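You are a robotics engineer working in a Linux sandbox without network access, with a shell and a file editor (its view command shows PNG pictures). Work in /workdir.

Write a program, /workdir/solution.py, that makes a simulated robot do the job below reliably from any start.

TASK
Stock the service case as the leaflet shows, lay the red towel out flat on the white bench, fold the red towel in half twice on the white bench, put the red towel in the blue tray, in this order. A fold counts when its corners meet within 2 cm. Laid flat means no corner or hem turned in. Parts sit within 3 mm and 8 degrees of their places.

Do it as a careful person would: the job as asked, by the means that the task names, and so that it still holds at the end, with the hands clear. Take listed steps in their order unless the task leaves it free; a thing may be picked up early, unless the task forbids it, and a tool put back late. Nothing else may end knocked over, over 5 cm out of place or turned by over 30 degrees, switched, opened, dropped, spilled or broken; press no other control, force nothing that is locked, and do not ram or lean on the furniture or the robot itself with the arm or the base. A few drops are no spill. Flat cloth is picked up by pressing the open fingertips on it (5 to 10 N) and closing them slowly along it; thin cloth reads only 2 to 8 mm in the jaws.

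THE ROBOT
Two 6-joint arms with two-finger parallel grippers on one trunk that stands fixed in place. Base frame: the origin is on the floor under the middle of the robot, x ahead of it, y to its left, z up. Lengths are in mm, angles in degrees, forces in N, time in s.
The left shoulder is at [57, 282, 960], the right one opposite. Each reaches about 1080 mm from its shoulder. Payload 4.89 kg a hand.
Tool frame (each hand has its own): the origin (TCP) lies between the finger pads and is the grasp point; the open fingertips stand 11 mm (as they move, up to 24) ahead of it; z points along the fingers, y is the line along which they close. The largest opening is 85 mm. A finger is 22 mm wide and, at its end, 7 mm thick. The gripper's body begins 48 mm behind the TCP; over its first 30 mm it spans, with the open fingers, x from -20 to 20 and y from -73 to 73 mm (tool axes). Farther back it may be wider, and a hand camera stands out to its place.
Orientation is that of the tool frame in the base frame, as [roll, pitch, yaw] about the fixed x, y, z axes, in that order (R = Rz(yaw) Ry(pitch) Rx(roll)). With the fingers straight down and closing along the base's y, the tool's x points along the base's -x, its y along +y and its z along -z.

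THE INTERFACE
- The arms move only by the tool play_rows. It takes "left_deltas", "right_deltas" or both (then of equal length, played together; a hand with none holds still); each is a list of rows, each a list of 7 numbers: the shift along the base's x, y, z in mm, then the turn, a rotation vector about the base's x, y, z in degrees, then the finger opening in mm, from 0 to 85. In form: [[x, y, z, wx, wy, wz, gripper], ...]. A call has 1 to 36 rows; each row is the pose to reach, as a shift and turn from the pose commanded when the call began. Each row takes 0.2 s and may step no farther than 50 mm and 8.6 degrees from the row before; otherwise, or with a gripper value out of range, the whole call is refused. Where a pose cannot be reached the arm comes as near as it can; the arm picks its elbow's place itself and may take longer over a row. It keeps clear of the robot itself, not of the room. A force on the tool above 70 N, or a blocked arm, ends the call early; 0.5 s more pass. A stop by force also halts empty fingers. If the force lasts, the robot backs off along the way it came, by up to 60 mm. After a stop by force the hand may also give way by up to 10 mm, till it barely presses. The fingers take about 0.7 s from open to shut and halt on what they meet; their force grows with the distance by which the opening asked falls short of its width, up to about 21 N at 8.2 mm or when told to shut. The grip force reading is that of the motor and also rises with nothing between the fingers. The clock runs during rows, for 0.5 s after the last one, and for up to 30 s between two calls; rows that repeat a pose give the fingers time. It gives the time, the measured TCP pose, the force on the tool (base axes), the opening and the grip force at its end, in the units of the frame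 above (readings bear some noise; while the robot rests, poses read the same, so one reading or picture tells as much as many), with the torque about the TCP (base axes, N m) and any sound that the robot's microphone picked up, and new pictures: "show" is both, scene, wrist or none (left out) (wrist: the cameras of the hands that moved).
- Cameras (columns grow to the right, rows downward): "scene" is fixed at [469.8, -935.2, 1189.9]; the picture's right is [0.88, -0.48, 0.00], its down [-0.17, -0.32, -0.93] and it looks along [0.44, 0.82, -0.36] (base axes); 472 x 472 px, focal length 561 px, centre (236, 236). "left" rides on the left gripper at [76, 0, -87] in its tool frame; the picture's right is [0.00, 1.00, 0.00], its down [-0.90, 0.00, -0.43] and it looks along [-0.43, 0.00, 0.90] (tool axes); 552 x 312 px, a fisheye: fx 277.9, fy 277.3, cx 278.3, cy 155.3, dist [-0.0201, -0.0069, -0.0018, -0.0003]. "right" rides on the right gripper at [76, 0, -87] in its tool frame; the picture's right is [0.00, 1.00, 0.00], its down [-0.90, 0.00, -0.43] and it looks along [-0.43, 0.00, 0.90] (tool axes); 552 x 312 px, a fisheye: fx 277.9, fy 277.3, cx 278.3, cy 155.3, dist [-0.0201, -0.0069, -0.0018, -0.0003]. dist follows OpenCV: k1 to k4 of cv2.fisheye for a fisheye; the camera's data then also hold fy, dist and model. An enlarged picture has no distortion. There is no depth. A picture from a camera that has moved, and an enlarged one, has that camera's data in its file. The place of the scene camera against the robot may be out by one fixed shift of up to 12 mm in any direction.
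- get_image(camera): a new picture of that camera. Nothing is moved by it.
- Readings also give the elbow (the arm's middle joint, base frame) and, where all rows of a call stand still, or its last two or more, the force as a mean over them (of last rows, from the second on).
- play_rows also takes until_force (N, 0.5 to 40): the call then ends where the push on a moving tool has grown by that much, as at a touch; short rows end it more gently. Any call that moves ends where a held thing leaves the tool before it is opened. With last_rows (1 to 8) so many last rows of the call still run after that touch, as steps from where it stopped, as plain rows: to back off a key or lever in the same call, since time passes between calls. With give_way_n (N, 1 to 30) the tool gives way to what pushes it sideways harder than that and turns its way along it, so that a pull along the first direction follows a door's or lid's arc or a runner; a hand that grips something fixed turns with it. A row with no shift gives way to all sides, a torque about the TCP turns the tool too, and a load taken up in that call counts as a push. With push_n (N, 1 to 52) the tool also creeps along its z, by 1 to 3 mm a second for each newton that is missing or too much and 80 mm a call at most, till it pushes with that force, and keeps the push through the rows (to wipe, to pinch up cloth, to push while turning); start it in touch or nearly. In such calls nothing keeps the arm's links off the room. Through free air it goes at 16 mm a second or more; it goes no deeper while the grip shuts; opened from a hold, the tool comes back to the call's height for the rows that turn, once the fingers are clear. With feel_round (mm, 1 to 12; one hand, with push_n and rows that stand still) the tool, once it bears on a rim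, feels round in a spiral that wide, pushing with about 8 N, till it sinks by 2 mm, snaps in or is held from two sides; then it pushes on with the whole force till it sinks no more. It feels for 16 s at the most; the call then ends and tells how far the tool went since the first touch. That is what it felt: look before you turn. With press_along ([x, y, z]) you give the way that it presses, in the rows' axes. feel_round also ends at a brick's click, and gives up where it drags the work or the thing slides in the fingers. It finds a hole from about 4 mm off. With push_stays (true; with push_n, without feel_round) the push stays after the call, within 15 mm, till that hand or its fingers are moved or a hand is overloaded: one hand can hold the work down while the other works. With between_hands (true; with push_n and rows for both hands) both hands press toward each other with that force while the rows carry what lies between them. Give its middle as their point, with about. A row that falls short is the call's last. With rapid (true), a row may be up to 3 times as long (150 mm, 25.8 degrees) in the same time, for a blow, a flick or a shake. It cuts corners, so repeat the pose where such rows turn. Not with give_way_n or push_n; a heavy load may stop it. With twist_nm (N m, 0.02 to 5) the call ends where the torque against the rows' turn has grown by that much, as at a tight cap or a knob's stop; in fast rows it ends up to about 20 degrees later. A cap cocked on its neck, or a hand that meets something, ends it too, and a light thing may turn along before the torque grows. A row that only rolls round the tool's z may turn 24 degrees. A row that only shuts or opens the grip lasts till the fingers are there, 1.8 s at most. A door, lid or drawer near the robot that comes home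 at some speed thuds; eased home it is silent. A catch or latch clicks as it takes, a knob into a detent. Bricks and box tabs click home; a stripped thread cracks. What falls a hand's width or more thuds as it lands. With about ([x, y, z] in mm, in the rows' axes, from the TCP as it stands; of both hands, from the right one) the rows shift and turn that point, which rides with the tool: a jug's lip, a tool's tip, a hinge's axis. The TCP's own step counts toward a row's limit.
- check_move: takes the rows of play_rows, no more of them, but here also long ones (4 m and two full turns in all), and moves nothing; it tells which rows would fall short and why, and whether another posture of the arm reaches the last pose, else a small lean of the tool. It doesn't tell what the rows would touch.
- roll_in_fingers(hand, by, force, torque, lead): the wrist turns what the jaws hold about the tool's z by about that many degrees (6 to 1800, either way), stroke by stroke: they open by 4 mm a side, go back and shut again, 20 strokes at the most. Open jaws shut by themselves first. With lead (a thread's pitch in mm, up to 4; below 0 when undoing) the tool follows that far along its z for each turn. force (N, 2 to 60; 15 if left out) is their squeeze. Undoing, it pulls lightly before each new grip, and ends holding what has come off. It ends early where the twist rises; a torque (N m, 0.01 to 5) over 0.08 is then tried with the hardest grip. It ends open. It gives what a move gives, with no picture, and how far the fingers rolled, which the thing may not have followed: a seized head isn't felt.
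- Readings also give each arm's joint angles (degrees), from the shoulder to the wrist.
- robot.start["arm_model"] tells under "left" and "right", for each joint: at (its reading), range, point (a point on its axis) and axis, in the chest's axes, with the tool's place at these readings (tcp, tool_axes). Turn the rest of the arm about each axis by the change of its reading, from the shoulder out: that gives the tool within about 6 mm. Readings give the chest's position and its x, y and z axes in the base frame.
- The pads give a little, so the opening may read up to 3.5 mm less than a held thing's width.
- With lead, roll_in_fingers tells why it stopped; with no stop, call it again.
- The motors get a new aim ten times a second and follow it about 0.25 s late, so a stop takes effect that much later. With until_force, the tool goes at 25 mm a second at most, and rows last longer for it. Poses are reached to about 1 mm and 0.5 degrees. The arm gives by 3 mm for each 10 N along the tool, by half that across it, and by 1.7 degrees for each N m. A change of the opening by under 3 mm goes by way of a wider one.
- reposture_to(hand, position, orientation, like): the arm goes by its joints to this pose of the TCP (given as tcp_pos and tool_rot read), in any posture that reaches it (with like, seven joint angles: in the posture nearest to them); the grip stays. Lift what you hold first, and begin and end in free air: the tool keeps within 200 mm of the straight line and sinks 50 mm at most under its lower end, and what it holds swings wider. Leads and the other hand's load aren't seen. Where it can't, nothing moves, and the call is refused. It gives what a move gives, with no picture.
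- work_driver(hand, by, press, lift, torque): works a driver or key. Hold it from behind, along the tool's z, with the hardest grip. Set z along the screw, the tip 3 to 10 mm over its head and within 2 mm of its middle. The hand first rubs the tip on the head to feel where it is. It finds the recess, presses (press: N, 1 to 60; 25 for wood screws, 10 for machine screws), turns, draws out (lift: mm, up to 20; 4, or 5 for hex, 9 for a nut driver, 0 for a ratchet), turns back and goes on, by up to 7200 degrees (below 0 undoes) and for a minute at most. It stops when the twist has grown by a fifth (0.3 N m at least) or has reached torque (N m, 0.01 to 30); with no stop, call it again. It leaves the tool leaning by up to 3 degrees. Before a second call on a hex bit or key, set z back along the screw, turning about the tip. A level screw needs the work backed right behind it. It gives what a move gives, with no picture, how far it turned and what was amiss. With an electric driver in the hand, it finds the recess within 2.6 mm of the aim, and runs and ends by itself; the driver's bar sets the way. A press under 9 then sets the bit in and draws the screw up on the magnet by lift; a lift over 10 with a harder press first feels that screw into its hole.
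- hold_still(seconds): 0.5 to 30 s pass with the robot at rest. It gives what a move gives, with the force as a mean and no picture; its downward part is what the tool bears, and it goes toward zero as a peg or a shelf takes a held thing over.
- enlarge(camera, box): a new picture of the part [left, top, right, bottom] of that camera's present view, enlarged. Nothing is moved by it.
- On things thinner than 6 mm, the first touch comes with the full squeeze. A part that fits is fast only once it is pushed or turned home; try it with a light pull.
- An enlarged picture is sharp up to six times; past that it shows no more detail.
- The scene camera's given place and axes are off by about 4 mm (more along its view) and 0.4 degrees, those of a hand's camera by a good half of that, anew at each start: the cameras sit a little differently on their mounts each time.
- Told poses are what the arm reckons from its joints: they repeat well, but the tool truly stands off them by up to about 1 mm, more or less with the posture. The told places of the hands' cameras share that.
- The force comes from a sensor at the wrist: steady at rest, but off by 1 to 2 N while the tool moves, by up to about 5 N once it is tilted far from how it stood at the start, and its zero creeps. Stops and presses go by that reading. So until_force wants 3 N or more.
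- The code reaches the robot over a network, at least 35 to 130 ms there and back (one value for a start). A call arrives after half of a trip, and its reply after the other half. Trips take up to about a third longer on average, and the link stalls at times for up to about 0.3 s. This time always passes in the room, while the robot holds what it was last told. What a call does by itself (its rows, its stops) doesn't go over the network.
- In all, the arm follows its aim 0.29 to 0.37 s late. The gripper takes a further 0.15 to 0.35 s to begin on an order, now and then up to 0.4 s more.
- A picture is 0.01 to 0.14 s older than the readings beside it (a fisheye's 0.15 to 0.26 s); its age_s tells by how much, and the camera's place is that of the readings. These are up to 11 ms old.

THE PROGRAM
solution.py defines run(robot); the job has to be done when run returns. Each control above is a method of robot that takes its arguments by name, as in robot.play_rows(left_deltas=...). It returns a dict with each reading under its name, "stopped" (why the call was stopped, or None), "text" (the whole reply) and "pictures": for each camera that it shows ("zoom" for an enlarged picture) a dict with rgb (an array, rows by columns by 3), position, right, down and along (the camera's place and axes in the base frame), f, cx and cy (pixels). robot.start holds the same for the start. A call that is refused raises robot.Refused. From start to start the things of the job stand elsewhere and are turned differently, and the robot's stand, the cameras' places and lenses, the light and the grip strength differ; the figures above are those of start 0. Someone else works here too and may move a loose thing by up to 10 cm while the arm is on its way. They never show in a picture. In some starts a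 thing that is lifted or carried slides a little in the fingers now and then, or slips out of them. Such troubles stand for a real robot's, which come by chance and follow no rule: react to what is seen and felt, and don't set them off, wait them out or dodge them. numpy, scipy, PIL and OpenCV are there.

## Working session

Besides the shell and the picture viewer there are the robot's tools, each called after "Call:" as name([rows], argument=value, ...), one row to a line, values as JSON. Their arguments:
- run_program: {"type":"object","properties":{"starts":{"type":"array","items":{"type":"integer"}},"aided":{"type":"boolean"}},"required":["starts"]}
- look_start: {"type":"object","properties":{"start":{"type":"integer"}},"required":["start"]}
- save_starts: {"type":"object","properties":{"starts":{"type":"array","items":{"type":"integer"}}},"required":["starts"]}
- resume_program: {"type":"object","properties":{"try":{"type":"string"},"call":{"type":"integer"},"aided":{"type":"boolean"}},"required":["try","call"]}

Start 0 reads:
time: 0.0
left_tcp_pos: [624.1, 273.0, 1015.3]
left_tool_rot: [180.0, 0.0, 180.0]
left_force: [0.0, 0.0, 0.0]
left_torque: [0.0, 0.0, 0.0]
left_finger_gap: 85.2
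left_grip_force: 0.1
left_joint angles: [1.3, 12.7, 0.0, 94.7, 107.4, 90.0, 1.4]
left_elbow: [153.0, 410.8, 1375.1]
right_tcp_pos: [515.7, -219.6, 1028.7]
right_tool_rot: [-180.0, -0.1, 180.0]
right_force: [0.0, 0.0, 0.0]
right_torque: [0.0, 0.0, 0.0]
right_finger_gap: 85.2
right_grip_force: 0.1
right_joint angles: [8.1, 0.6, 0.0, 106.3, 106.8, 89.9, 8.1]
right_elbow: [63.0, -412.0, 1384.8]
chest position: [0.0, -0.1, 959.9]
chest axes: [[1.0, 0.0, 0.0], [0.0, 1.0, 0.0], [0.0, 0.0, 1.0]]
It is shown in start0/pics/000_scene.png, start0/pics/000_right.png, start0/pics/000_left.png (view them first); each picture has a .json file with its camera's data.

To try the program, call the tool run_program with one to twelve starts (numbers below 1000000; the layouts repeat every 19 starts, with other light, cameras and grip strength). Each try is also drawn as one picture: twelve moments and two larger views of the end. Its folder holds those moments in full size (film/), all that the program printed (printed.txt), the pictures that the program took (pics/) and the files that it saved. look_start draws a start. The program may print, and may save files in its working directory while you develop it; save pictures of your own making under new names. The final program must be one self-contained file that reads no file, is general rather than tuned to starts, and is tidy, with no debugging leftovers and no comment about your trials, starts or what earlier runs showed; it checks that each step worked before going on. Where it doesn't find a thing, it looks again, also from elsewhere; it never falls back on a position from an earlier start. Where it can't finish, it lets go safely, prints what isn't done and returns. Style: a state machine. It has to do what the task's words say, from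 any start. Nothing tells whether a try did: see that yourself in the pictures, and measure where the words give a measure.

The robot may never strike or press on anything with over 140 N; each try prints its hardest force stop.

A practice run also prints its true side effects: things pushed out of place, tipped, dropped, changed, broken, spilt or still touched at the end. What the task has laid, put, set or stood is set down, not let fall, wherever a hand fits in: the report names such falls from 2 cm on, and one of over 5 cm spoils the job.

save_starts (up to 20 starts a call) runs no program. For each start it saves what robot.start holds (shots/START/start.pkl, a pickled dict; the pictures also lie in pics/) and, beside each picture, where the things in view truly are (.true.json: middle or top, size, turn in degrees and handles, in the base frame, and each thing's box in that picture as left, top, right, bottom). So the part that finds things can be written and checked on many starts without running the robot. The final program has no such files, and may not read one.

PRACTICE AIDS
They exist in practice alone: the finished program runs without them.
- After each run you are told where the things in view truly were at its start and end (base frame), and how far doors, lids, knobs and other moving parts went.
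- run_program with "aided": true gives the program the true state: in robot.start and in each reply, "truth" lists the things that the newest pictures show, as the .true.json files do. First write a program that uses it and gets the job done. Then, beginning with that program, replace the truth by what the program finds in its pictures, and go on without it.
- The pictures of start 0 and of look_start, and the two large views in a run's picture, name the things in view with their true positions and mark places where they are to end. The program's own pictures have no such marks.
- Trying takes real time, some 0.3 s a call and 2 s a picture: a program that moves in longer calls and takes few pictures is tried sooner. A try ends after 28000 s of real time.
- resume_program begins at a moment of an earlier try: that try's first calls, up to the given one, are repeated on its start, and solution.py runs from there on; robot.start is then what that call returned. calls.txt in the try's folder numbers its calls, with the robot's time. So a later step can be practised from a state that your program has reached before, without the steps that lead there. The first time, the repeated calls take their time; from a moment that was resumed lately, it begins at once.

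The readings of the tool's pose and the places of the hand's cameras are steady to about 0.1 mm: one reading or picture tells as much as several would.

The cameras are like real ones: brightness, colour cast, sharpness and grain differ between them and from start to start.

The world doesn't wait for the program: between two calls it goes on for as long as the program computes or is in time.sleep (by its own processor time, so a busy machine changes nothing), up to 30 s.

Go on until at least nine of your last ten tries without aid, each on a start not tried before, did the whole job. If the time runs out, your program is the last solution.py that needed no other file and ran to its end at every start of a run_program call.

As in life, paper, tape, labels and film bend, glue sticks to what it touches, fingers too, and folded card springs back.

```bash
cd /workdir && ls -laR . | head -50 && cat start0/pics/*.json; nproc; free -g; python3 -c "import cv2, numpy, scipy; print(cv2.__version__, numpy.__version__, scipy.__version__)"; python3 --version
```

```text
.:
total 16
drwxr-xr-x  4 agent agent 4096 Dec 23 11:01 .
drwxr-xr-x 22 root  root  4096 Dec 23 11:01 ..
drwxr-xr-x  2 agent agent 4096 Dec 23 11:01 pics
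drwxr-xr-x  3 agent agent 4096 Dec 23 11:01 start0

./pics:
total 8
drwxr-xr-x 2 agent agent 4096 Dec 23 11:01 .
drwxr-xr-x 4 agent agent 4096 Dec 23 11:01 ..

./start0:
total 12
drwxr-xr-x 3 agent agent 4096 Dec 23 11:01 .
drwxr-xr-x 4 agent agent 4096 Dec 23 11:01 ..
drwxr-xr-x 2 agent agent 4096 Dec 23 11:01 pics

./start0/pics:
total 832
drwxr-xr-x 2 agent agent   4096 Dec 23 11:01 .
drwxr-xr-x 3 agent agent   4096 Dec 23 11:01 ..
-rw-r--r-- 1 agent agent    269 Jan  1  1970 000_left.json
-rw-r--r-- 1 agent agent 227367 Jan  1  1970 000_left.png
-rw-r--r-- 1 agent agent    267 Jan  1  1970 000_right.json
-rw-r--r-- 1 agent agent 228355 Jan  1  1970 000_right.png
-rw-r--r-- 1 agent agent    197 Jan  1  1970 000_scene.json
-rw-r--r-- 1 agent agent 372344 Jan  1  1970 000_scene.png
{"position": [547.8, 273.1, 1102.9], "right": [-0.0005, 1.0, 0.0], "down": [0.9019, 0.0004, 0.4318], "along": [0.4318, 0.0002, -0.9019], "f": 277.9, "cx": 278.3, "cy": 155.3, "fy": 277.3, "dist": [-0.0201, -0.0069, -0.0018, -0.0003], "model": "fisheye", "age_s": 0.236}{"position": [440.9, -218.8, 1116.4], "right": [0.0002, 1.0, 0.0012], "down": [0.9028, -0.0007, 0.43], "along": [0.43, 0.001, -0.9028], "f": 277.9, "cx": 278.3, "cy": 155.3, "fy": 277.3, "dist": [-0.0201, -0.0069, -0.0018, -0.0003], "model": "fisheye", "age_s": 0.16}{"position": [469.8, -935.2, 1189.9], "right": [0.8791, -0.4767, 0.0], "down": [-0.1734, -0.3198, -0.9315], "along": [0.4441, 0.8188, -0.3638], "f": 560.7, "cx": 236.0, "cy": 236.0, "age_s": 0.125}2
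               total        used        free      shared  buff/cache   available
Mem:               3           0           3           0           0           3
Swap:              0           0           0
4.12.0 2.3.5 1.16.1
Python 3.13.15
```

View /workdir/start0/pics/000_scene.png

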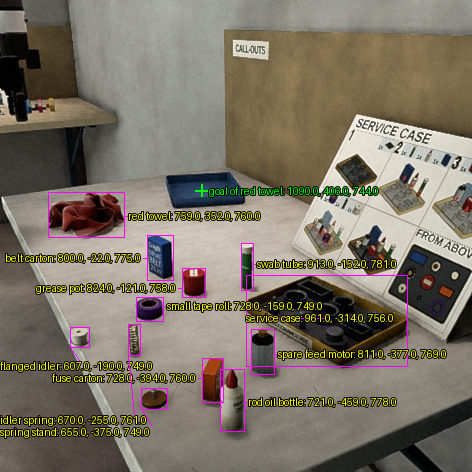

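View /workdir/start0/pics/000_right.png

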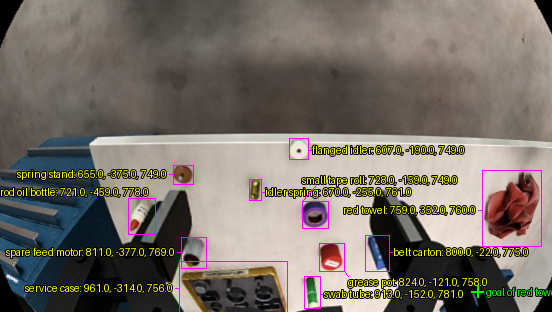

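View /workdir/start0/pics/000_left.png

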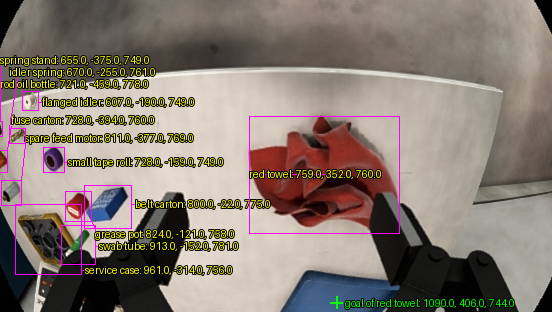

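Call:
save_starts(starts=[0,1,2,3,4,5,6,7,8,9,10,11,12,13,14,15,16,17,18,19])

```text
shots/0: start.pkl, pics/000_scene.true.json, pics/000_right.true.json, pics/000_left.true.json
shots/1: start.pkl, pics/000_scene.true.json, pics/000_right.true.json, pics/000_left.true.json
shots/2: start.pkl, pics/000_scene.true.json, pics/000_right.true.json, pics/000_left.true.json
shots/3: start.pkl, pics/000_scene.true.json, pics/000_right.true.json, pics/000_left.true.json
shots/4: start.pkl, pics/000_scene.true.json, pics/000_right.true.json, pics/000_left.true.json
shots/5: start.pkl, pics/000_scene.true.json, pics/000_right.true.json, pics/000_left.true.json
shots/6: start.pkl, pics/000_scene.true.json, pics/000_right.true.json, pics/000_left.true.json
shots/7: start.pkl, pics/000_scene.true.json, pics/000_right.true.json, pics/000_left.true.json
shots/8: start.pkl, pics/000_scene.true.json, pics/000_right.true.json, pics/000_left.true.json
shots/9: start.pkl, pics/000_scene.true.json, pics/000_right.true.json, pics/000_left.true.json
shots/10: start.pkl, pics/000_scene.true.json, pics/000_right.true.json, pics/000_left.true.json
shots/11: start.pkl, pics/000_scene.true.json, pics/000_right.true.json, pics/000_left.true.json
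shots/12: start.pkl, pics/000_scene.true.json, pics/000_right.true.json, pics/000_left.true.json
shots/13: start.pkl, pics/000_scene.true.json, pics/000_right.true.json, pics/000_left.true.json
shots/14: start.pkl, pics/000_scene.true.json, pics/000_right.true.json, pics/000_left.true.json
shots/15: start.pkl, pics/000_scene.true.json, pics/000_right.true.json, pics/000_left.true.json
shots/16: start.pkl, pics/000_scene.true.json, pics/000_right.true.json, pics/000_left.true.json
shots/17: start.pkl, pics/000_scene.true.json, pics/000_right.true.json, pics/000_left.true.json
shots/18: start.pkl, pics/000_scene.true.json, pics/000_right.true.json, pics/000_left.true.json
shots/19: start.pkl, pics/000_scene.true.json, pics/000_right.true.json, pics/000_left.true.json
```

```bash
cd /workdir && ls -la shots/0 shots/0/pics; cat shots/0/pics/000_scene.true.json; echo; python3 -c "
import pickle
d=pickle.load(open('shots/0/start.pkl','rb'))
for k,v in d.items():
    if k=='pictures':
        for c,p in v.items(): print(c,{a:(b if a!='rgb' else b.shape) for a,b in p.items()})
    else: print(k,v)
"; pip list 2>/dev/null; which gcc g++ cc clang
```

```text
shots/0:
total 1680
drwxr-xr-x  3 agent agent    4096 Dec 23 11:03 .
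drwxr-xr-x 22 agent agent    4096 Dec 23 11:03 ..
drwxr-xr-x  2 agent agent    4096 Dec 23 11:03 pics
-rw-r--r--  1 agent agent 1706482 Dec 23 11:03 start.pkl

shots/0/pics:
total 824
drwxr-xr-x 2 agent agent   4096 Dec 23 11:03 .
drwxr-xr-x 3 agent agent   4096 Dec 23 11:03 ..
-rw-r--r-- 1 agent agent    269 Jan  1  1970 000_left.json
-rw-r--r-- 1 agent agent 210848 Jan  1  1970 000_left.png
-rw-r--r-- 1 agent agent   2413 Jan  1  1970 000_left.true.json
-rw-r--r-- 1 agent agent    267 Jan  1  1970 000_right.json
-rw-r--r-- 1 agent agent 221615 Jan  1  1970 000_right.png
-rw-r--r-- 1 agent agent   2408 Jan  1  1970 000_right.true.json
-rw-r--r-- 1 agent agent    197 Jan  1  1970 000_scene.json
-rw-r--r-- 1 agent agent 369266 Jan  1  1970 000_scene.png
-rw-r--r-- 1 agent agent   2434 Jan  1  1970 000_scene.true.json
{"time_s": 0.0, "things": [{"name": "service case", "centre": [961.0, -314.0, 756.0], "size": [206.0, 156.0, 33.0], "yaw": -79.0, "tilt": 0, "foot_top_z": [740.0, 773.0], "box": [246, 275, 407, 366]}, {"name": "belt carton", "centre": [800.0, -22.0, 775.0], "size": [50.0, 22.0, 70.0], "yaw": -78.0, "tilt": 0, "foot_top_z": [740.0, 810.0], "box": [147, 235, 173, 280]}, {"name": "rod oil bottle", "centre": [721.0, -459.0, 778.0], "size": [26.0, 26.0, 76.0], "yaw": 40.0, "tilt": 0, "foot_top_z": [740.0, 816.0], "box": [220, 369, 244, 431]}, {"name": "swab tube", "centre": [913.0, -152.0, 781.0], "size": [20.0, 20.0, 82.0], "yaw": -69.0, "tilt": 0, "foot_top_z": [740.0, 822.0], "box": [241, 243, 253, 290]}, {"name": "spare feed motor", "centre": [811.0, -377.0, 769.0], "size": [31.0, 31.0, 58.0], "yaw": -75.0, "tilt": 0, "foot_top_z": [740.0, 798.0], "box": [251, 329, 274, 374]}, {"name": "grease pot", "centre": [824.0, -121.0, 758.0], "size": [40.0, 40.0, 37.0],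 "yaw": 66.0, "tilt": 0, "foot_top_z": [740.0, 777.0], "box": [182, 268, 205, 297]}, {"name": "fuse carton", "centre": [728.0, -394.0, 760.0], "size": [36.0, 18.0, 40.0], "yaw": 48.0, "tilt": 0, "foot_top_z": [740.0, 780.0], "box": [202, 358, 223, 402]}, {"name": "flanged idler", "centre": [607.0, -190.0, 749.0], "size": [26.0, 26.0, 18.0], "yaw": 99.0, "tilt": 0, "foot_top_z": [740.0, 758.0], "box": [70, 327, 89, 347]}, {"name": "idler spring", "centre": [670.0, -255.0, 761.0], "size": [15.0, 15.0, 42.0], "yaw": 166.0, "tilt": 0, "foot_top_z": [740.0, 782.0], "box": [128, 324, 140, 355]}, {"name": "small tape roll", "centre": [728.0, -159.0, 749.0], "size": [43.0, 43.0, 19.0], "yaw": 157.0, "tilt": 0, "foot_top_z": [740.0, 759.0], "box": [136, 297, 163, 321]}, {"name": "red towel", "centre": [759.0, 352.0, 760.0], "corners": [[844.0, 479.0, 751.0], [670.0, 373.0, 741.0], [713.0, 229.0, 746.0], [830.0, 293.0, 745.0]], "top_z": 802.0, "own_corners": [[718.0, 371.0, 741.0], [713.0, 229.0, 746.0], [801.0, 264.0, 773.0], [848.0, 452.0, 741.0]], "lies_open": 0.29, "box": [48, 192, 124, 237]}, {"name": "white bench", "top": [945.0, 50.0, 740.0], "size": [1200.0, 670.0], "yaw": -90.0}, {"name": "blue tray", "top": [1090.0, 406.0, 744.0], "size": [222.0, 182.0], "yaw": -107.0}, {"name": "spring stand", "centre": [655.0, -375.0, 749.0], "size": [32.0, 32.0, 18.0], "yaw": 0.0, "tilt": 0, "foot_top_z": [740.0, 758.0], "box": [141, 388, 167, 409]}]}
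stopped None
text time: 0.0
left_tcp_pos: [624.1, 273.0, 1015.3]
left_tool_rot: [180.0, 0.0, 180.0]
left_force: [0.0, 0.0, 0.0]
left_torque: [0.0, 0.0, 0.0]
left_finger_gap: 85.2
left_grip_force: 0.1
left_joint angles: [1.3, 12.7, 0.0, 94.7, 107.4, 90.0, 1.4]
left_elbow: [153.0, 410.8, 1375.1]
right_tcp_pos: [515.7, -219.6, 1028.7]
right_tool_rot: [-180.0, -0.1, 180.0]
right_force: [0.0, 0.0, 0.0]
right_torque: [0.0, 0.0, 0.0]
right_finger_gap: 85.2
right_grip_force: 0.1
right_joint angles: [8.1, 0.6, 0.0, 106.3, 106.8, 89.9, 8.1]
right_elbow: [63.0, -412.0, 1384.8]
chest position: [0.0, -0.1, 959.9]
chest axes: [[1.0, 0.0, 0.0], [0.0, 1.0, 0.0], [0.0, 0.0, 1.0]]
time 0.0
left_tcp_pos [624.1, 273.0, 1015.3]
left_tool_rot [180.0, 0.0, 180.0]
left_force [0.0, 0.0, 0.0]
left_torque [0.0, 0.0, 0.0]
left_finger_gap 85.2
left_grip_force 0.1
left_joint angles [1.3, 12.7, 0.0, 94.7, 107.4, 90.0, 1.4]
left_elbow [153.0, 410.8, 1375.1]
right_tcp_pos [515.7, -219.6, 1028.7]
right_tool_rot [-180.0, -0.1, 180.0]
right_force [0.0, 0.0, 0.0]
right_torque [0.0, 0.0, 0.0]
right_finger_gap 85.2
right_grip_force 0.1
right_joint angles [8.1, 0.6, 0.0, 106.3, 106.8, 89.9, 8.1]
right_elbow [63.0, -412.0, 1384.8]
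chest position [0.0, -0.1, 959.9]
chest axes [[1.0, 0.0, 0.0], [0.0, 1.0, 0.0], [0.0, 0.0, 1.0]]
scene {'position': array([ 469.8, -935.2, 1189.9]), 'right': array([ 0.8791, -0.4767,  0.    ]), 'down': array([-0.1734, -0.3198, -0.9315]), 'along': array([ 0.4441,  0.8188, -0.3638]), 'f': 560.7, 'cx': 236.0, 'cy': 236.0, 'age_s': 0.125, 'rgb': (472, 472, 3)}
right {'position': array([ 440.9, -218.8, 1116.4]), 'right': array([2.0e-04, 1.0e+00, 1.2e-03]), 'down': array([ 9.028e-01, -7.000e-04,  4.300e-01]), 'along': array([ 0.43  ,  0.001 , -0.9028]), 'f': 277.9, 'cx': 278.3, 'cy': 155.3, 'fy': 277.3, 'dist': array([-0.0201, -0.0069, -0.0018, -0.0003]), 'model': 'fisheye', 'age_s': 0.16, 'rgb': (312, 552, 3)}
left {'position': array([ 547.8,  273.1, 1102.9]), 'right': array([-5.e-04,  1.e+00,  0.e+00]), 'down': array([9.019e-01, 4.000e-04, 4.318e-01]), 'along': array([ 4.318e-01,  2.000e-04, -9.019e-01]), 'f': 277.9, 'cx': 278.3, 'cy': 155.3, 'fy': 277.3, 'dist': array([-0.0201, -0.0069, -0.0018, -0.0003]), 'model': 'fisheye', 'age_s': 0.236, 'rgb': (312, 552, 3)}
arm_model {'left': {'at': [1.32, 12.66, 0.0, 94.74, 107.43, 90.0, 1.35], 'range': [[-170.0, 170.0], [-95.0, 112.0], [0.0, 0.0], [2.0, 164.0], [-66.0, 273.0], [-170.0, 170.0], [-175.0, 175.0]], 'point': [[60.0, 420.0, 0.0], [56.8, 282.0, 0.0], [56.8, 282.0, 0.0], [153.0, 410.9, 414.7], [526.9, 402.2, 297.4], [524.0, 275.3, 297.4], [624.0, 273.0, 197.4]], 'axis': [[0.0, 0.0, -1.0], [0.023, 0.9997, 0.0], [0.0, 0.0, 0.0], [0.023, 0.9997, 0.0], [-0.023, -0.9997, 0.0], [0.9997, -0.023, 0.0004], [-0.0004, -0.0001, 1.0]], 'slides': [False, False, False, False, False, False, False], 'tcp': [624.1, 273.0, 55.4], 'tool_axes': [[-1.0, -0.0006, -0.0004], [-0.0006, 1.0, 0.0001], [0.0004, 0.0001, -1.0]]}, 'right': {'at': [8.09, 0.61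, 0.0, 106.3, 106.84, 89.94, 8.08], 'range': [[-170.0, 170.0], [-95.0, 112.0], [0.0, 0.0], [2.0, 164.0], [-66.0, 273.0], [-170.0, 170.0], [-175.0, 175.0]], 'point': [[60.0, -420.0, 0.0], [40.6, -283.4, 0.0], [40.6, -283.4, 0.0], [63.5, -412.4, 425.0], [434.8, -359.7, 310.9], [416.9, -233.9, 310.9], [515.8, -219.8, 210.8]], 'axis': [[0.0, 0.0, 1.0], [-0.1407, 0.9901, 0.0], [0.0, 0.0, 0.0], [-0.1407, 0.9901, 0.0], [0.1407, -0.9901, 0.0], [-0.9901, -0.1407, 0.0013], [-0.0014, 0.0008, -1.0]], 'slides': [False, False, False, False, False, False, False], 'tcp': [515.6, -219.7, 68.7], 'tool_axes': [[-1.0, -0.0002, 0.0014], [-0.0002, 1.0, 0.0008], [-0.0014, 0.0008, -1.0]]}}which: no gcc in (/usr/local/sbin:/usr/local/bin:/usr/sbin:/usr/bin:/sbin:/bin)
which: no g++ in (/usr/local/sbin:/usr/local/bin:/usr/sbin:/usr/bin:/sbin:/bin)
which: no cc in (/usr/local/sbin:/usr/local/bin:/usr/sbin:/usr/bin:/sbin:/bin)
which: no clang in (/usr/local/sbin:/usr/local/bin:/usr/sbin:/usr/bin:/sbin:/bin)
```

```bash
cd /workdir && mkdir -p v && python3 -c "
from PIL import Image
for g in range(0,20,6):
    W=Image.new('RGB',(472*3,472*2))
    for i in range(g,min(g+6,20)):
        W.paste(Image.open(f'shots/{i}/pics/000_scene.png'),((i-g)%3*472,(i-g)//3*472))
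    W.save(f'v/sc{g}.png')
"
```

```text
(no output)
```

View /workdir/v/sc0.png

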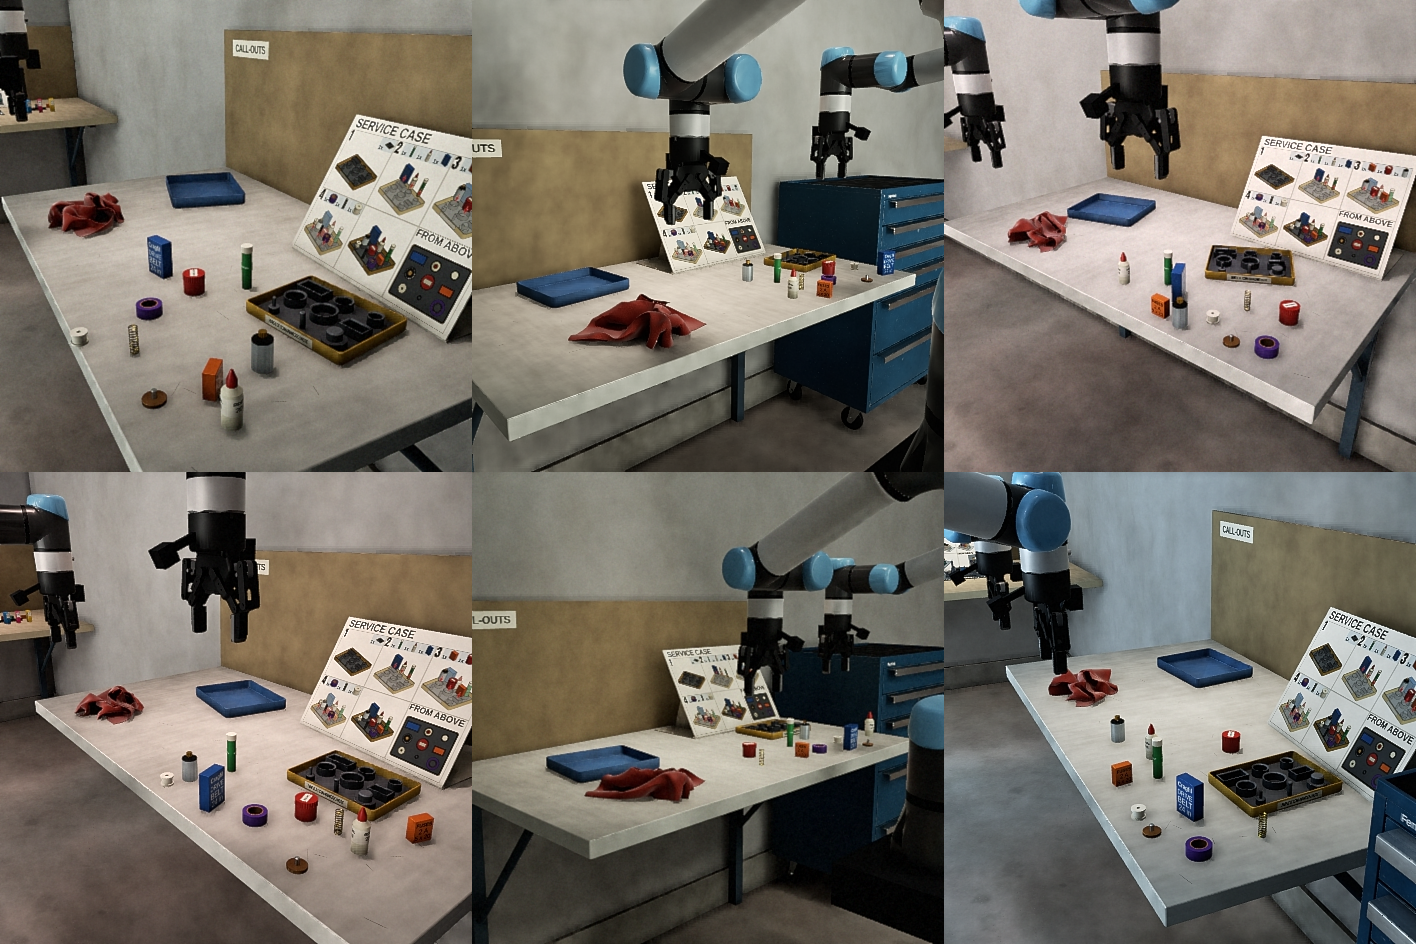

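View /workdir/v/sc6.png

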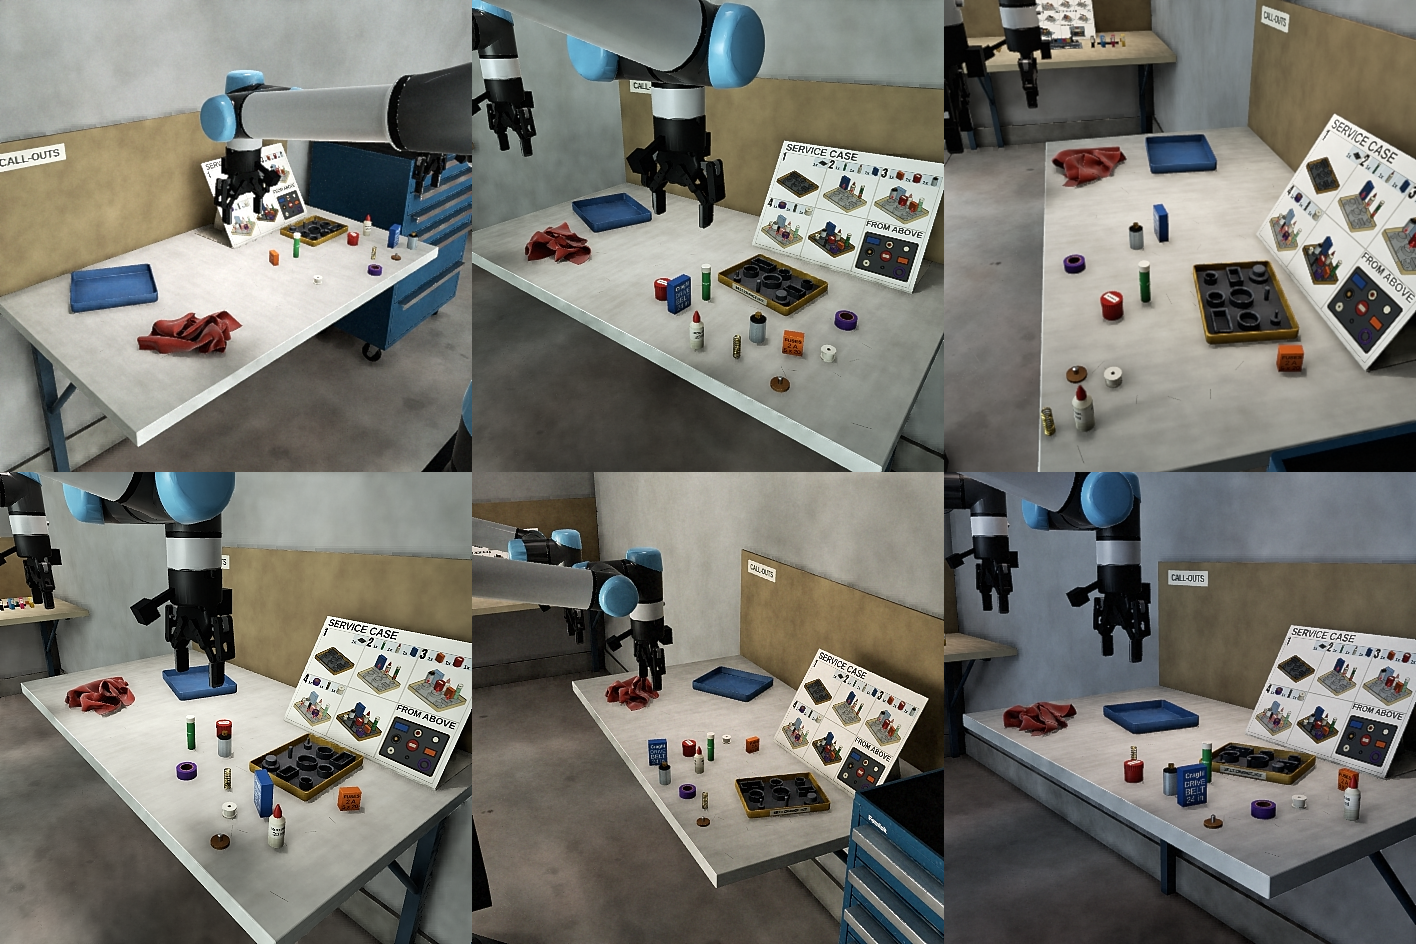

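View /workdir/v/sc12.png

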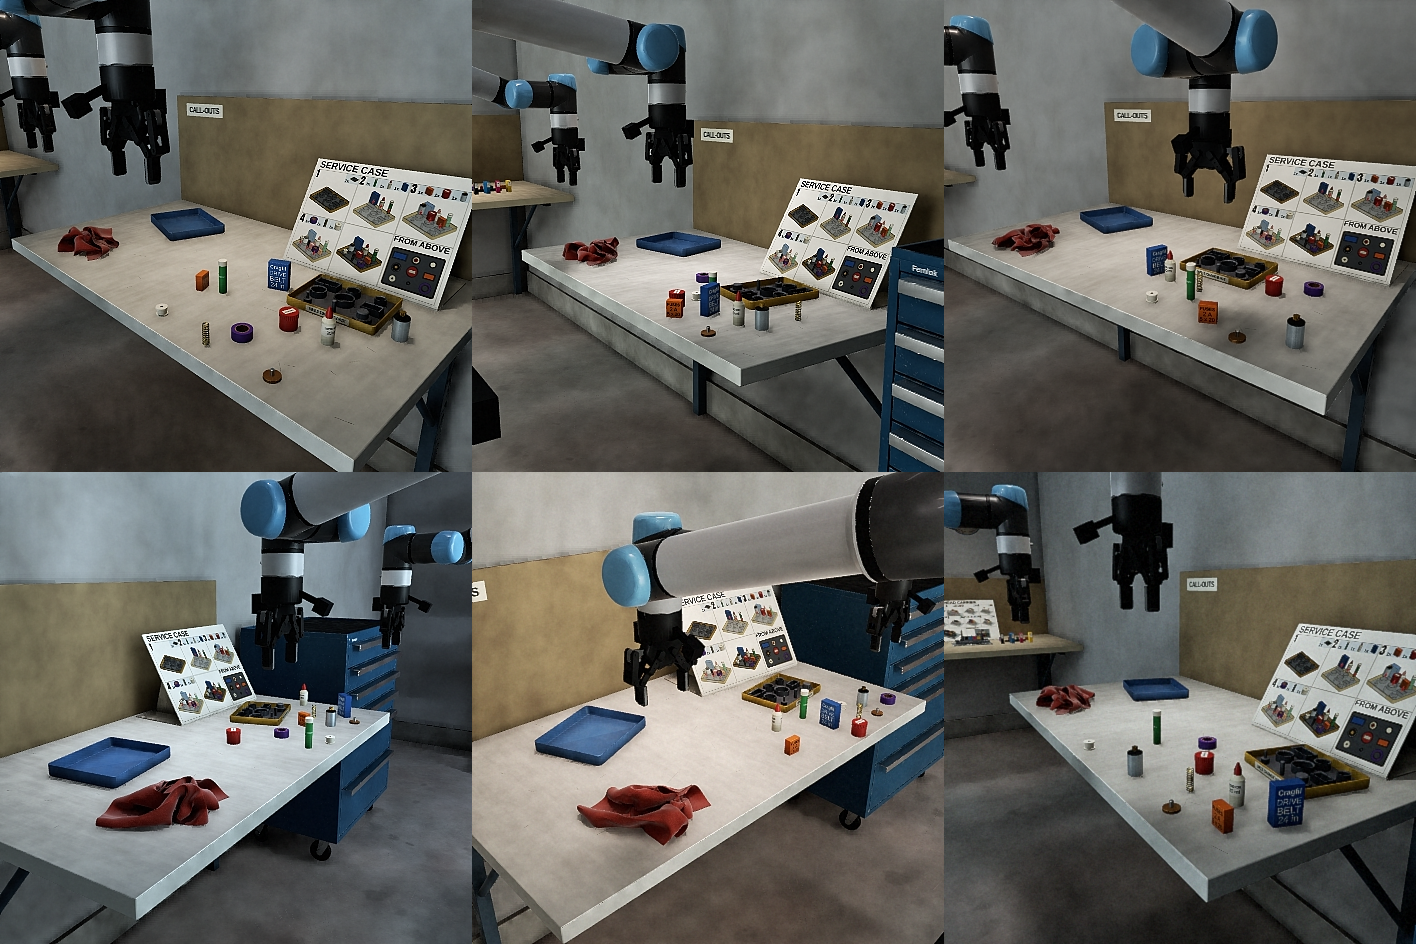

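```bash
cd /workdir && python3 -c "
import json,pickle,glob,collections
T=collections.defaultdict(dict)
for i in range(20):
    for f in glob.glob(f'shots/{i}/pics/*.true.json'):
        for t in json.load(open(f))['things']:
            T[t['name']][i]=t
for n,v in T.items():
    print(n)
    for i,t in sorted(v.items()):
        if n in('service case','white bench','blue tray','red towel') : print('  ',i,{k:x for k,x in t.items() if k not in('name','box','corners')})
    if n not in('service case','white bench','blue tray','red towel'):
        print('   sizes',set(tuple(t.get('size',[])) for t in v.values()), len(v)); print('   ',[tuple(map(int,t.get('centre',t.get('top'))[:2])) for t in v.values()], set(t.get('tilt') for t in v.values()))
for i in range(20):
    d=pickle.load(open(f'shots/{i}/start.pkl','rb'))
    print(i,d['left_tcp_pos'],d['right_tcp_pos'],d['left_tool_rot'],d['chest position'],d['pictures']['scene']['position'],d['pictures']['scene']['f'],d['pictures']['left']['f'],d['pictures']['left']['rgb'].shape, d['pictures']['left']['position']-d['left_tcp_pos'])
"
```

```text
service case
   0 {'centre': [961.0, -314.0, 756.0], 'size': [206.0, 156.0, 33.0], 'yaw': -79.0, 'tilt': 0, 'foot_top_z': [740.0, 773.0]}
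   1 {'centre': [914.0, -401.0, 756.0], 'size': [206.0, 156.0, 33.0], 'yaw': 98.0, 'tilt': 0, 'foot_top_z': [740.0, 773.0]}
   2 {'centre': [938.0, -344.0, 756.0], 'size': [206.0, 156.0, 33.0], 'yaw': -61.0, 'tilt': 0, 'foot_top_z': [740.0, 773.0]}
   3 {'centre': [913.0, -366.0, 756.0], 'size': [206.0, 156.0, 33.0], 'yaw': -88.0, 'tilt': 0, 'foot_top_z': [740.0, 773.0]}
   4 {'centre': [973.0, -327.0, 756.0], 'size': [206.0, 156.0, 33.0], 'yaw': -90.0, 'tilt': 0, 'foot_top_z': [740.0, 773.0]}
   5 {'centre': [927.0, -224.0, 756.0], 'size': [206.0, 156.0, 33.0], 'yaw': 4.0, 'tilt': 0, 'foot_top_z': [740.0, 773.0]}
   6 {'centre': [967.0, -349.0, 756.0], 'size': [206.0, 156.0, 33.0], 'yaw': 90.0, 'tilt': 0, 'foot_top_z': [740.0, 773.0]}
   7 {'centre': [930.0, -302.0, 756.0], 'size': [206.0, 156.0, 33.0], 'yaw': -99.0, 'tilt': 0, 'foot_top_z': [740.0, 773.0]}
   8 {'centre': [956.0, -264.0, 756.0], 'size': [206.0, 156.0, 33.0], 'yaw': 83.0, 'tilt': 0, 'foot_top_z': [740.0, 773.0]}
   9 {'centre': [943.0, -306.0, 756.0], 'size': [206.0, 156.0, 33.0], 'yaw': -176.0, 'tilt': 0, 'foot_top_z': [740.0, 773.0]}
   10 {'centre': [878.0, -457.0, 756.0], 'size': [206.0, 156.0, 33.0], 'yaw': -15.0, 'tilt': 0, 'foot_top_z': [740.0, 773.0]}
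   11 {'centre': [928.0, -350.0, 756.0], 'size': [206.0, 156.0, 33.0], 'yaw': -67.0, 'tilt': 0, 'foot_top_z': [740.0, 773.0]}
   12 {'centre': [957.0, -478.0, 756.0], 'size': [206.0, 156.0, 33.0], 'yaw': -85.0, 'tilt': 0, 'foot_top_z': [740.0, 773.0]}
   13 {'centre': [938.0, -231.0, 756.0], 'size': [206.0, 156.0, 33.0], 'yaw': 175.0, 'tilt': 0, 'foot_top_z': [740.0, 773.0]}
   14 {'centre': [929.0, -284.0, 756.0], 'size': [206.0, 156.0, 33.0], 'yaw': -91.0, 'tilt': 0, 'foot_top_z': [740.0, 773.0]}
   15 {'centre': [936.0, -394.0, 756.0], 'size': [206.0, 156.0, 33.0], 'yaw': -74.0, 'tilt': 0, 'foot_top_z': [740.0, 773.0]}
   16 {'centre': [923.0, -286.0, 756.0], 'size': [206.0, 156.0, 33.0], 'yaw': -83.0, 'tilt': 0, 'foot_top_z': [740.0, 773.0]}
   17 {'centre': [955.0, -374.0, 756.0], 'size': [206.0, 156.0, 33.0], 'yaw': -101.0, 'tilt': 0, 'foot_top_z': [740.0, 773.0]}
   18 {'centre': [896.0, -84.0, 756.0], 'size': [206.0, 156.0, 33.0], 'yaw': 91.0, 'tilt': 0, 'foot_top_z': [740.0, 773.0]}
   19 {'centre': [961.0, -314.0, 756.0], 'size': [206.0, 156.0, 33.0], 'yaw': -79.0, 'tilt': 0, 'foot_top_z': [740.0, 773.0]}
belt carton
   sizes {(50.0, 22.0, 70.0)} 20
    [(800, -22), (660, -487), (722, -295), (662, -255), (668, -299), (738, -247), (715, -457), (731, -192), (857, -3), (771, -352), (663, -156), (689, -427), (924, -320), (738, -261), (803, -151), (713, -537), (708, -219), (786, -503), (864, -272), (800, -22)] {0}
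rod oil bottle
   sizes {(26.0, 26.0, 76.0)} 20
    [(721, -459), (696, -93), (694, -157), (759, -505), (727, -502), (764, -6), (829, -471), (655, -300), (663, -467), (727, -432), (748, -247), (862, -645), (809, -532), (747, -359), (789, -206), (884, -598), (791, -100), (762, -413), (962, -305), (721, -459)] {0}
swab tube
   sizes {(20.0, 20.0, 82.0)} 20
    [(913, -152), (813, -169), (752, -240), (774, -167), (809, -198), (741, -93), (885, -149), (795, -215), (788, -216), (797, -77), (804, -201), (783, -355), (815, -240), (785, -204), (737, -308), (675, -182), (786, -208), (793, -68), (769, -190), (913, -152)] {0}
spare feed motor
   sizes {(31.0, 31.0, 58.0)} 20
    [(811, -377), (883, -123), (642, -364), (687, -145), (844, -319), (729, 106), (662, -487), (741, -379), (798, -31), (841, -148), (643, -261), (690, -362), (919, -624), (772, -409), (702, -564), (706, -409), (716, -395), (669, -207), (775, -353), (811, -377)] {0}
grease pot
   sizes {(40.0, 40.0, 37.0)} 20
    [(824, -121), (774, -358), (786, -523), (765, -386), (812, -20), (930, -44), (818, -370), (745, -135), (724, -243), (895, -75), (762, -144), (675, -258), (800, -446), (704, -170), (875, -438), (865, -114), (626, -232), (793, -266), (771, -136), (824, -121)] {0}
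fuse carton
   sizes {(36.0, 18.0, 40.0)} 20
    [(728, -394), (648, -161), (645, -311), (858, -544), (708, -120), (670, -86), (904, -62), (746, -451), (978, -431), (898, -449), (934, -203), (963, -558), (796, -189), (659, -233), (676, -395), (774, -367), (689, -34), (693, -465), (763, -261), (728, -394)] {0}
flanged idler
   sizes {(26.0, 26.0, 18.0)} 20
    [(607, -190), (754, -468), (692, -407), (640, -134), (741, -347), (654, -216), (730, -62), (770, -509), (709, -399), (713, -326), (892, -121), (829, -556), (653, -220), (774, -150), (676, -248), (643, -251), (745, -332), (643, -20), (652, -115), (607, -190)] {0}
idler spring
   sizes {(15.0, 15.0, 42.0)} 20
    [(670, -255), (725, -166), (771, -437), (771, -453), (728, 28), (818, -359), (704, -318), (674, -376), (616, -469), (763, -257), (687, -416), (727, -179), (645, -370), (877, -410), (782, -299), (786, -463), (679, -319), (723, -325), (670, -16), (670, -255)] {0}
small tape roll
   sizes {(43.0, 43.0, 19.0)} 20
    [(728, -159), (713, -272), (674, -537), (689, -341), (708, -203), (700, -362), (648, -237), (888, -495), (664, -83), (725, -167), (672, -343), (753, -543), (709, -404), (885, -16), (934, -508), (782, -235), (676, -469), (882, -148), (691, -220), (728, -159)] {0}
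red towel
   0 {'centre': [759.0, 352.0, 760.0], 'top_z': 802.0, 'own_corners': [[718.0, 371.0, 741.0], [713.0, 229.0, 746.0], [801.0, 264.0, 773.0], [848.0, 452.0, 741.0]], 'lies_open': 0.29}
   1 {'centre': [751.0, 323.0, 760.0], 'top_z': 807.0, 'own_corners': [[713.0, 338.0, 741.0], [693.0, 201.0, 742.0], [776.0, 234.0, 776.0], [816.0, 439.0, 741.0]], 'lies_open': 0.34}
   2 {'centre': [735.0, 224.0, 761.0], 'top_z': 804.0, 'own_corners': [[712.0, 249.0, 742.0], [665.0, 132.0, 741.0], [698.0, 138.0, 771.0], [831.0, 353.0, 743.0]], 'lies_open': 0.27}
   3 {'centre': [745.0, 343.0, 759.0], 'top_z': 801.0, 'own_corners': [[707.0, 375.0, 741.0], [697.0, 231.0, 741.0], [747.0, 250.0, 771.0], [821.0, 461.0, 741.0]], 'lies_open': 0.3}
   4 {'centre': [744.0, 381.0, 759.0], 'top_z': 799.0, 'own_corners': [[711.0, 394.0, 741.0], [708.0, 256.0, 748.0], [761.0, 292.0, 772.0], [832.0, 489.0, 741.0]], 'lies_open': 0.27}
   5 {'centre': [752.0, 443.0, 758.0], 'top_z': 806.0, 'own_corners': [[726.0, 466.0, 741.0], [698.0, 340.0, 741.0], [761.0, 384.0, 756.0], [822.0, 563.0, 741.0]], 'lies_open': 0.28}
   6 {'centre': [757.0, 378.0, 760.0], 'top_z': 799.0, 'own_corners': [[733.0, 397.0, 741.0], [716.0, 263.0, 745.0], [772.0, 313.0, 771.0], [815.0, 507.0, 741.0]], 'lies_open': 0.25}
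   7 {'centre': [752.0, 257.0, 760.0], 'top_z': 807.0, 'own_corners': [[727.0, 271.0, 741.0], [724.0, 138.0, 741.0], [754.0, 185.0, 769.0], [822.0, 366.0, 741.0]], 'lies_open': 0.25}
   8 {'centre': [717.0, 402.0, 759.0], 'top_z': 795.0, 'own_corners': [[696.0, 431.0, 741.0], [645.0, 311.0, 741.0], [715.0, 321.0, 767.0], [818.0, 500.0, 741.0]], 'lies_open': 0.28}
   9 {'centre': [756.0, 342.0, 759.0], 'top_z': 802.0, 'own_corners': [[718.0, 364.0, 741.0], [703.0, 218.0, 751.0], [777.0, 236.0, 753.0], [855.0, 437.0, 741.0]], 'lies_open': 0.31}
   10 {'centre': [755.0, 332.0, 760.0], 'top_z': 807.0, 'own_corners': [[727.0, 345.0, 741.0], [709.0, 214.0, 741.0], [752.0, 252.0, 777.0], [826.0, 439.0, 741.0]], 'lies_open': 0.3}
   11 {'centre': [722.0, 265.0, 760.0], 'top_z': 798.0, 'own_corners': [[701.0, 274.0, 741.0], [651.0, 168.0, 742.0], [713.0, 186.0, 763.0], [831.0, 377.0, 741.0]], 'lies_open': 0.28}
   12 {'centre': [746.0, 271.0, 759.0], 'top_z': 807.0, 'own_corners': [[718.0, 309.0, 742.0], [683.0, 166.0, 741.0], [751.0, 178.0, 763.0], [823.0, 382.0, 741.0]], 'lies_open': 0.28}
   13 {'centre': [761.0, 425.0, 759.0], 'top_z': 796.0, 'own_corners': [[731.0, 444.0, 741.0], [691.0, 308.0, 744.0], [769.0, 327.0, 755.0], [871.0, 511.0, 741.0]], 'lies_open': 0.28}
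   14 {'centre': [739.0, 311.0, 759.0], 'top_z': 798.0, 'own_corners': [[713.0, 345.0, 741.0], [654.0, 223.0, 742.0], [705.0, 237.0, 770.0], [871.0, 393.0, 743.0]], 'lies_open': 0.29}
   15 {'centre': [740.0, 305.0, 761.0], 'top_z': 807.0, 'own_corners': [[712.0, 347.0, 742.0], [677.0, 198.0, 742.0], [728.0, 224.0, 777.0], [815.0, 407.0, 741.0]], 'lies_open': 0.29}
   16 {'centre': [728.0, 368.0, 759.0], 'top_z': 801.0, 'own_corners': [[705.0, 397.0, 741.0], [667.0, 264.0, 741.0], [725.0, 264.0, 766.0], [825.0, 468.0, 741.0]], 'lies_open': 0.29}
   17 {'centre': [723.0, 400.0, 761.0], 'top_z': 800.0, 'own_corners': [[694.0, 444.0, 741.0], [657.0, 298.0, 741.0], [725.0, 301.0, 761.0], [804.0, 511.0, 741.0]], 'lies_open': 0.27}
   18 {'centre': [749.0, 323.0, 762.0], 'top_z': 804.0, 'own_corners': [[725.0, 361.0, 741.0], [669.0, 236.0, 741.0], [712.0, 235.0, 773.0], [846.0, 418.0, 741.0]], 'lies_open': 0.27}
   19 {'centre': [759.0, 352.0, 760.0], 'top_z': 802.0, 'own_corners': [[718.0, 371.0, 741.0], [713.0, 229.0, 746.0], [801.0, 264.0, 773.0], [848.0, 452.0, 741.0]], 'lies_open': 0.29}
white bench
   0 {'top': [945.0, 50.0, 740.0], 'size': [1200.0, 670.0], 'yaw': -90.0}
   1 {'top': [945.0, 50.0, 740.0], 'size': [1200.0, 670.0], 'yaw': -90.0}
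   2 {'top': [945.0, -50.0, 740.0], 'size': [1200.0, 670.0], 'yaw': -90.0}
   3 {'top': [945.0, -50.0, 740.0], 'size': [1200.0, 670.0], 'yaw': -90.0}
   4 {'top': [945.0, 50.0, 740.0], 'size': [1200.0, 670.0], 'yaw': -90.0}
   5 {'top': [945.0, 150.0, 740.0], 'size': [1200.0, 670.0], 'yaw': -90.0}
   6 {'top': [945.0, 50.0, 740.0], 'size': [1200.0, 670.0], 'yaw': -90.0}
   7 {'top': [945.0, -50.0, 740.0], 'size': [1200.0, 670.0], 'yaw': -90.0}
   8 {'top': [945.0, 50.0, 740.0], 'size': [1200.0, 670.0], 'yaw': -90.0}
   9 {'top': [945.0, 50.0, 740.0], 'size': [1200.0, 670.0], 'yaw': -90.0}
   10 {'top': [945.0, -50.0, 740.0], 'size': [1200.0, 670.0], 'yaw': -90.0}
   11 {'top': [945.0, -100.0, 740.0], 'size': [1200.0, 670.0], 'yaw': -90.0}
   13 {'top': [945.0, 50.0, 740.0], 'size': [1200.0, 670.0], 'yaw': -90.0}
   14 {'top': [945.0, -50.0, 740.0], 'size': [1200.0, 670.0], 'yaw': -90.0}
   15 {'top': [945.0, -50.0, 740.0], 'size': [1200.0, 670.0], 'yaw': -90.0}
   16 {'top': [945.0, 50.0, 740.0], 'size': [1200.0, 670.0], 'yaw': -90.0}
   17 {'top': [945.0, 50.0, 740.0], 'size': [1200.0, 670.0], 'yaw': -90.0}
   19 {'top': [945.0, 50.0, 740.0], 'size': [1200.0, 670.0], 'yaw': -90.0}
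blue tray
   0 {'top': [1090.0, 406.0, 744.0], 'size': [222.0, 182.0], 'yaw': -107.0}
   1 {'top': [1107.0, 302.0, 744.0], 'size': [222.0, 182.0], 'yaw': -85.0}
   2 {'top': [995.0, 208.0, 744.0], 'size': [222.0, 182.0], 'yaw': -73.0}
   3 {'top': [1066.0, 171.0, 744.0], 'size': [222.0, 182.0], 'yaw': -103.0}
   4 {'top': [990.0, 341.0, 744.0], 'size': [222.0, 182.0], 'yaw': -97.0}
   5 {'top': [1109.0, 449.0, 744.0], 'size': [222.0, 182.0], 'yaw': -84.0}
   6 {'top': [1097.0, 399.0, 744.0], 'size': [222.0, 182.0], 'yaw': -119.0}
   7 {'top': [1008.0, 332.0, 744.0], 'size': [222.0, 182.0], 'yaw': -112.0}
   8 {'top': [994.0, 432.0, 744.0], 'size': [222.0, 182.0], 'yaw': -95.0}
   9 {'top': [1051.0, 266.0, 744.0], 'size': [222.0, 182.0], 'yaw': -107.0}
   10 {'top': [1102.0, 252.0, 744.0], 'size': [222.0, 182.0], 'yaw': -58.0}
   11 {'top': [973.0, 114.0, 744.0], 'size': [222.0, 182.0], 'yaw': -101.0}
   12 {'top': [1062.0, 197.0, 744.0], 'size': [222.0, 182.0], 'yaw': -109.0}
   13 {'top': [1051.0, 384.0, 744.0], 'size': [222.0, 182.0], 'yaw': -76.0}
   14 {'top': [1068.0, 282.0, 744.0], 'size': [222.0, 182.0], 'yaw': -109.0}
   15 {'top': [1011.0, 193.0, 744.0], 'size': [222.0, 182.0], 'yaw': -83.0}
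   16 {'top': [1088.0, 272.0, 744.0], 'size': [222.0, 182.0], 'yaw': -67.0}
   17 {'top': [1040.0, 411.0, 744.0], 'size': [222.0, 182.0], 'yaw': -105.0}
   18 {'centre': [1003.0, 287.0, 755.0], 'size': [230.0, 190.0, 30.0], 'yaw': -76.0, 'tilt': 0, 'foot_top_z': [740.0, 770.0]}
   19 {'top': [1090.0, 406.0, 744.0], 'size': [222.0, 182.0], 'yaw': -107.0}
spring stand
   sizes {(32.0, 32.0, 18.0)} 20
    [(655, -375), (655, -375), (655, -475), (655, -475), (655, -375), (655, -275), (655, -375), (655, -475), (655, -375), (655, -375), (655, -475), (655, -525), (655, -525), (655, -375), (655, -475), (655, -475), (655, -375), (655, -375), (655, -375), (655, -375)] {0}
0 [624.1, 273.0, 1015.3] [515.7, -219.6, 1028.7] [180.0, 0.0, 180.0] [0.0, -0.1, 959.9] [ 469.8 -935.2 1189.9] 560.7 277.9 (312, 552, 3) [-76.3   0.1  87.6]
1 [658.4, 276.0, 987.1] [663.0, -188.2, 1049.9] [180.0, -0.1, 180.0] [0.0, 0.0, 960.2] [ -70.5  875.3 1129.9] 496.8 277.9 (312, 552, 3) [-75.   -0.4  87.4]
2 [579.2, 164.7, 999.2] [559.4, -349.1, 1068.3] [-180.0, 0.0, -180.0] [-0.1, 0.0, 959.9] [  70.7 -834.7 1240.6] 446.4 277.9 (312, 552, 3) [-75.2  -0.1  87.6]
3 [583.5, 201.7, 977.4] [616.2, -340.2, 1073.9] [-180.0, -0.1, -180.0] [0.1, 0.0, 959.8] [ 215.8 -884.5 1193.8] 485.8 277.9 (312, 552, 3) [-75.5   0.4  87.4]
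4 [557.6, 233.5, 978.3] [685.6, -236.8, 977.4] [-180.0, 0.0, -180.0] [-0.0, -0.0, 960.1] [-323.  1299.9 1170. ] 648.4 277.9 (312, 552, 3) [-75.4   0.1  87.5]
5 [531.6, 291.8, 991.9] [550.2, -108.9, 1011.8] [180.0, -0.1, -180.0] [-0.3, -0.0, 960.0] [  310.8 -1151.3  1340.9] 648.4 277.9 (312, 552, 3) [-75.1  -0.3  87.4]
6 [682.6, 300.1, 1065.8] [543.5, -274.7, 1032.4] [-180.0, 0.1, -180.0] [0.1, -0.0, 959.9] [ -71.  1050.8 1474.3] 519.9 277.9 (312, 552, 3) [-75.8  -0.4  87.3]
7 [660.7, 224.6, 1037.4] [618.5, -301.1, 1016.5] [-180.0, 0.0, -180.0] [0.1, -0.0, 959.9] [ 117.  -734.6 1275.6] 448.2 277.9 (312, 552, 3) [-75.6   0.3  87.3]
8 [611.6, 233.2, 1003.0] [530.2, -181.9, 1068.6] [180.0, 0.0, -180.0] [0.1, -0.1, 960.1] [ 697.  -930.9 1325.8] 496.4 277.9 (312, 552, 3) [-75.5   0.8  87.5]
9 [617.6, 283.0, 1051.1] [670.0, -304.2, 1014.2] [179.9, -0.1, 179.9] [0.1, 0.1, 960.0] [ 336.4 -802.6 1214.2] 411.4 277.9 (312, 552, 3) [-75.7   0.6  87.7]
10 [537.2, 160.2, 1035.2] [593.5, -317.1, 1058.5] [180.0, 0.0, 180.0] [0.1, 0.0, 960.0] [  131.7 -1654.7  1608.8] 648.4 277.9 (312, 552, 3) [-75.3  -0.4  87.5]
11 [551.5, 97.6, 1067.8] [602.2, -334.6, 1012.0] [-180.0, -0.1, -180.0] [0.1, 0.0, 959.9] [   -8.1 -1288.8  1180.2] 648.4 277.9 (312, 552, 3) [-75.8  -0.2  87.3]
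12 [590.5, 141.4, 1067.7] [540.4, -338.2, 1079.0] [-180.0, 0.0, 180.0] [-0.1, 0.1, 960.1] [ 181.1 -899.7 1207.8] 430.9 277.9 (312, 552, 3) [-75.9  -0.3  87.8]
13 [639.7, 330.9, 1003.4] [594.1, -321.0, 1068.5] [180.0, 0.0, 180.0] [-0.2, -0.1, 959.9] [  -80.5 -1452.5  1221.6] 648.4 277.9 (312, 552, 3) [-76.7  -0.4  87.2]
14 [546.4, 124.9, 1020.6] [715.4, -362.4, 985.7] [180.0, 0.0, -180.0] [-0.2, 0.1, 960.0] [  57.4 -814.7 1159.2] 420.9 277.9 (312, 552, 3) [-75.9   0.6  87.6]
15 [579.2, 173.8, 1029.8] [536.3, -391.5, 1003.6] [180.0, 0.0, -179.9] [-0.0, -0.0, 960.1] [ 133.5 1039.1 1189.4] 528.8 277.9 (312, 552, 3) [-75.1   0.1  87.4]
16 [683.9, 368.7, 1025.7] [573.9, -210.1, 1008.3] [180.0, -0.1, -180.0] [0.1, -0.0, 960.0] [ -19.4  940.4 1421.3] 559.3 277.9 (312, 552, 3) [-75.7  -0.5  87.3]
17 [565.3, 224.4, 1022.6] [631.6, -312.8, 1073.3] [-180.0, 0.0, 180.0] [-0.1, -0.1, 960.1] [ 312.  -972.4 1103.2] 457.4 277.9 (312, 552, 3) [-75.4   0.5  87.4]
18 [674.1, 297.0, 1023.6] [520.1, -209.4, 1016.2] [180.0, 0.0, -180.0] [0.2, 0.1, 959.8] [ 214.4 -680.8 1186.8] 491.0 277.9 (312, 552, 3) [-75.1  -0.2  87.4]
19 [608.2, 175.6, 978.0] [722.7, -358.7, 993.4] [180.0, 0.0, -179.9] [-0.0, -0.1, 959.8] [ 453.7 -905.5 1187.7] 541.0 277.9 (312, 552, 3) [-75.8  -0.3  87.1]
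```

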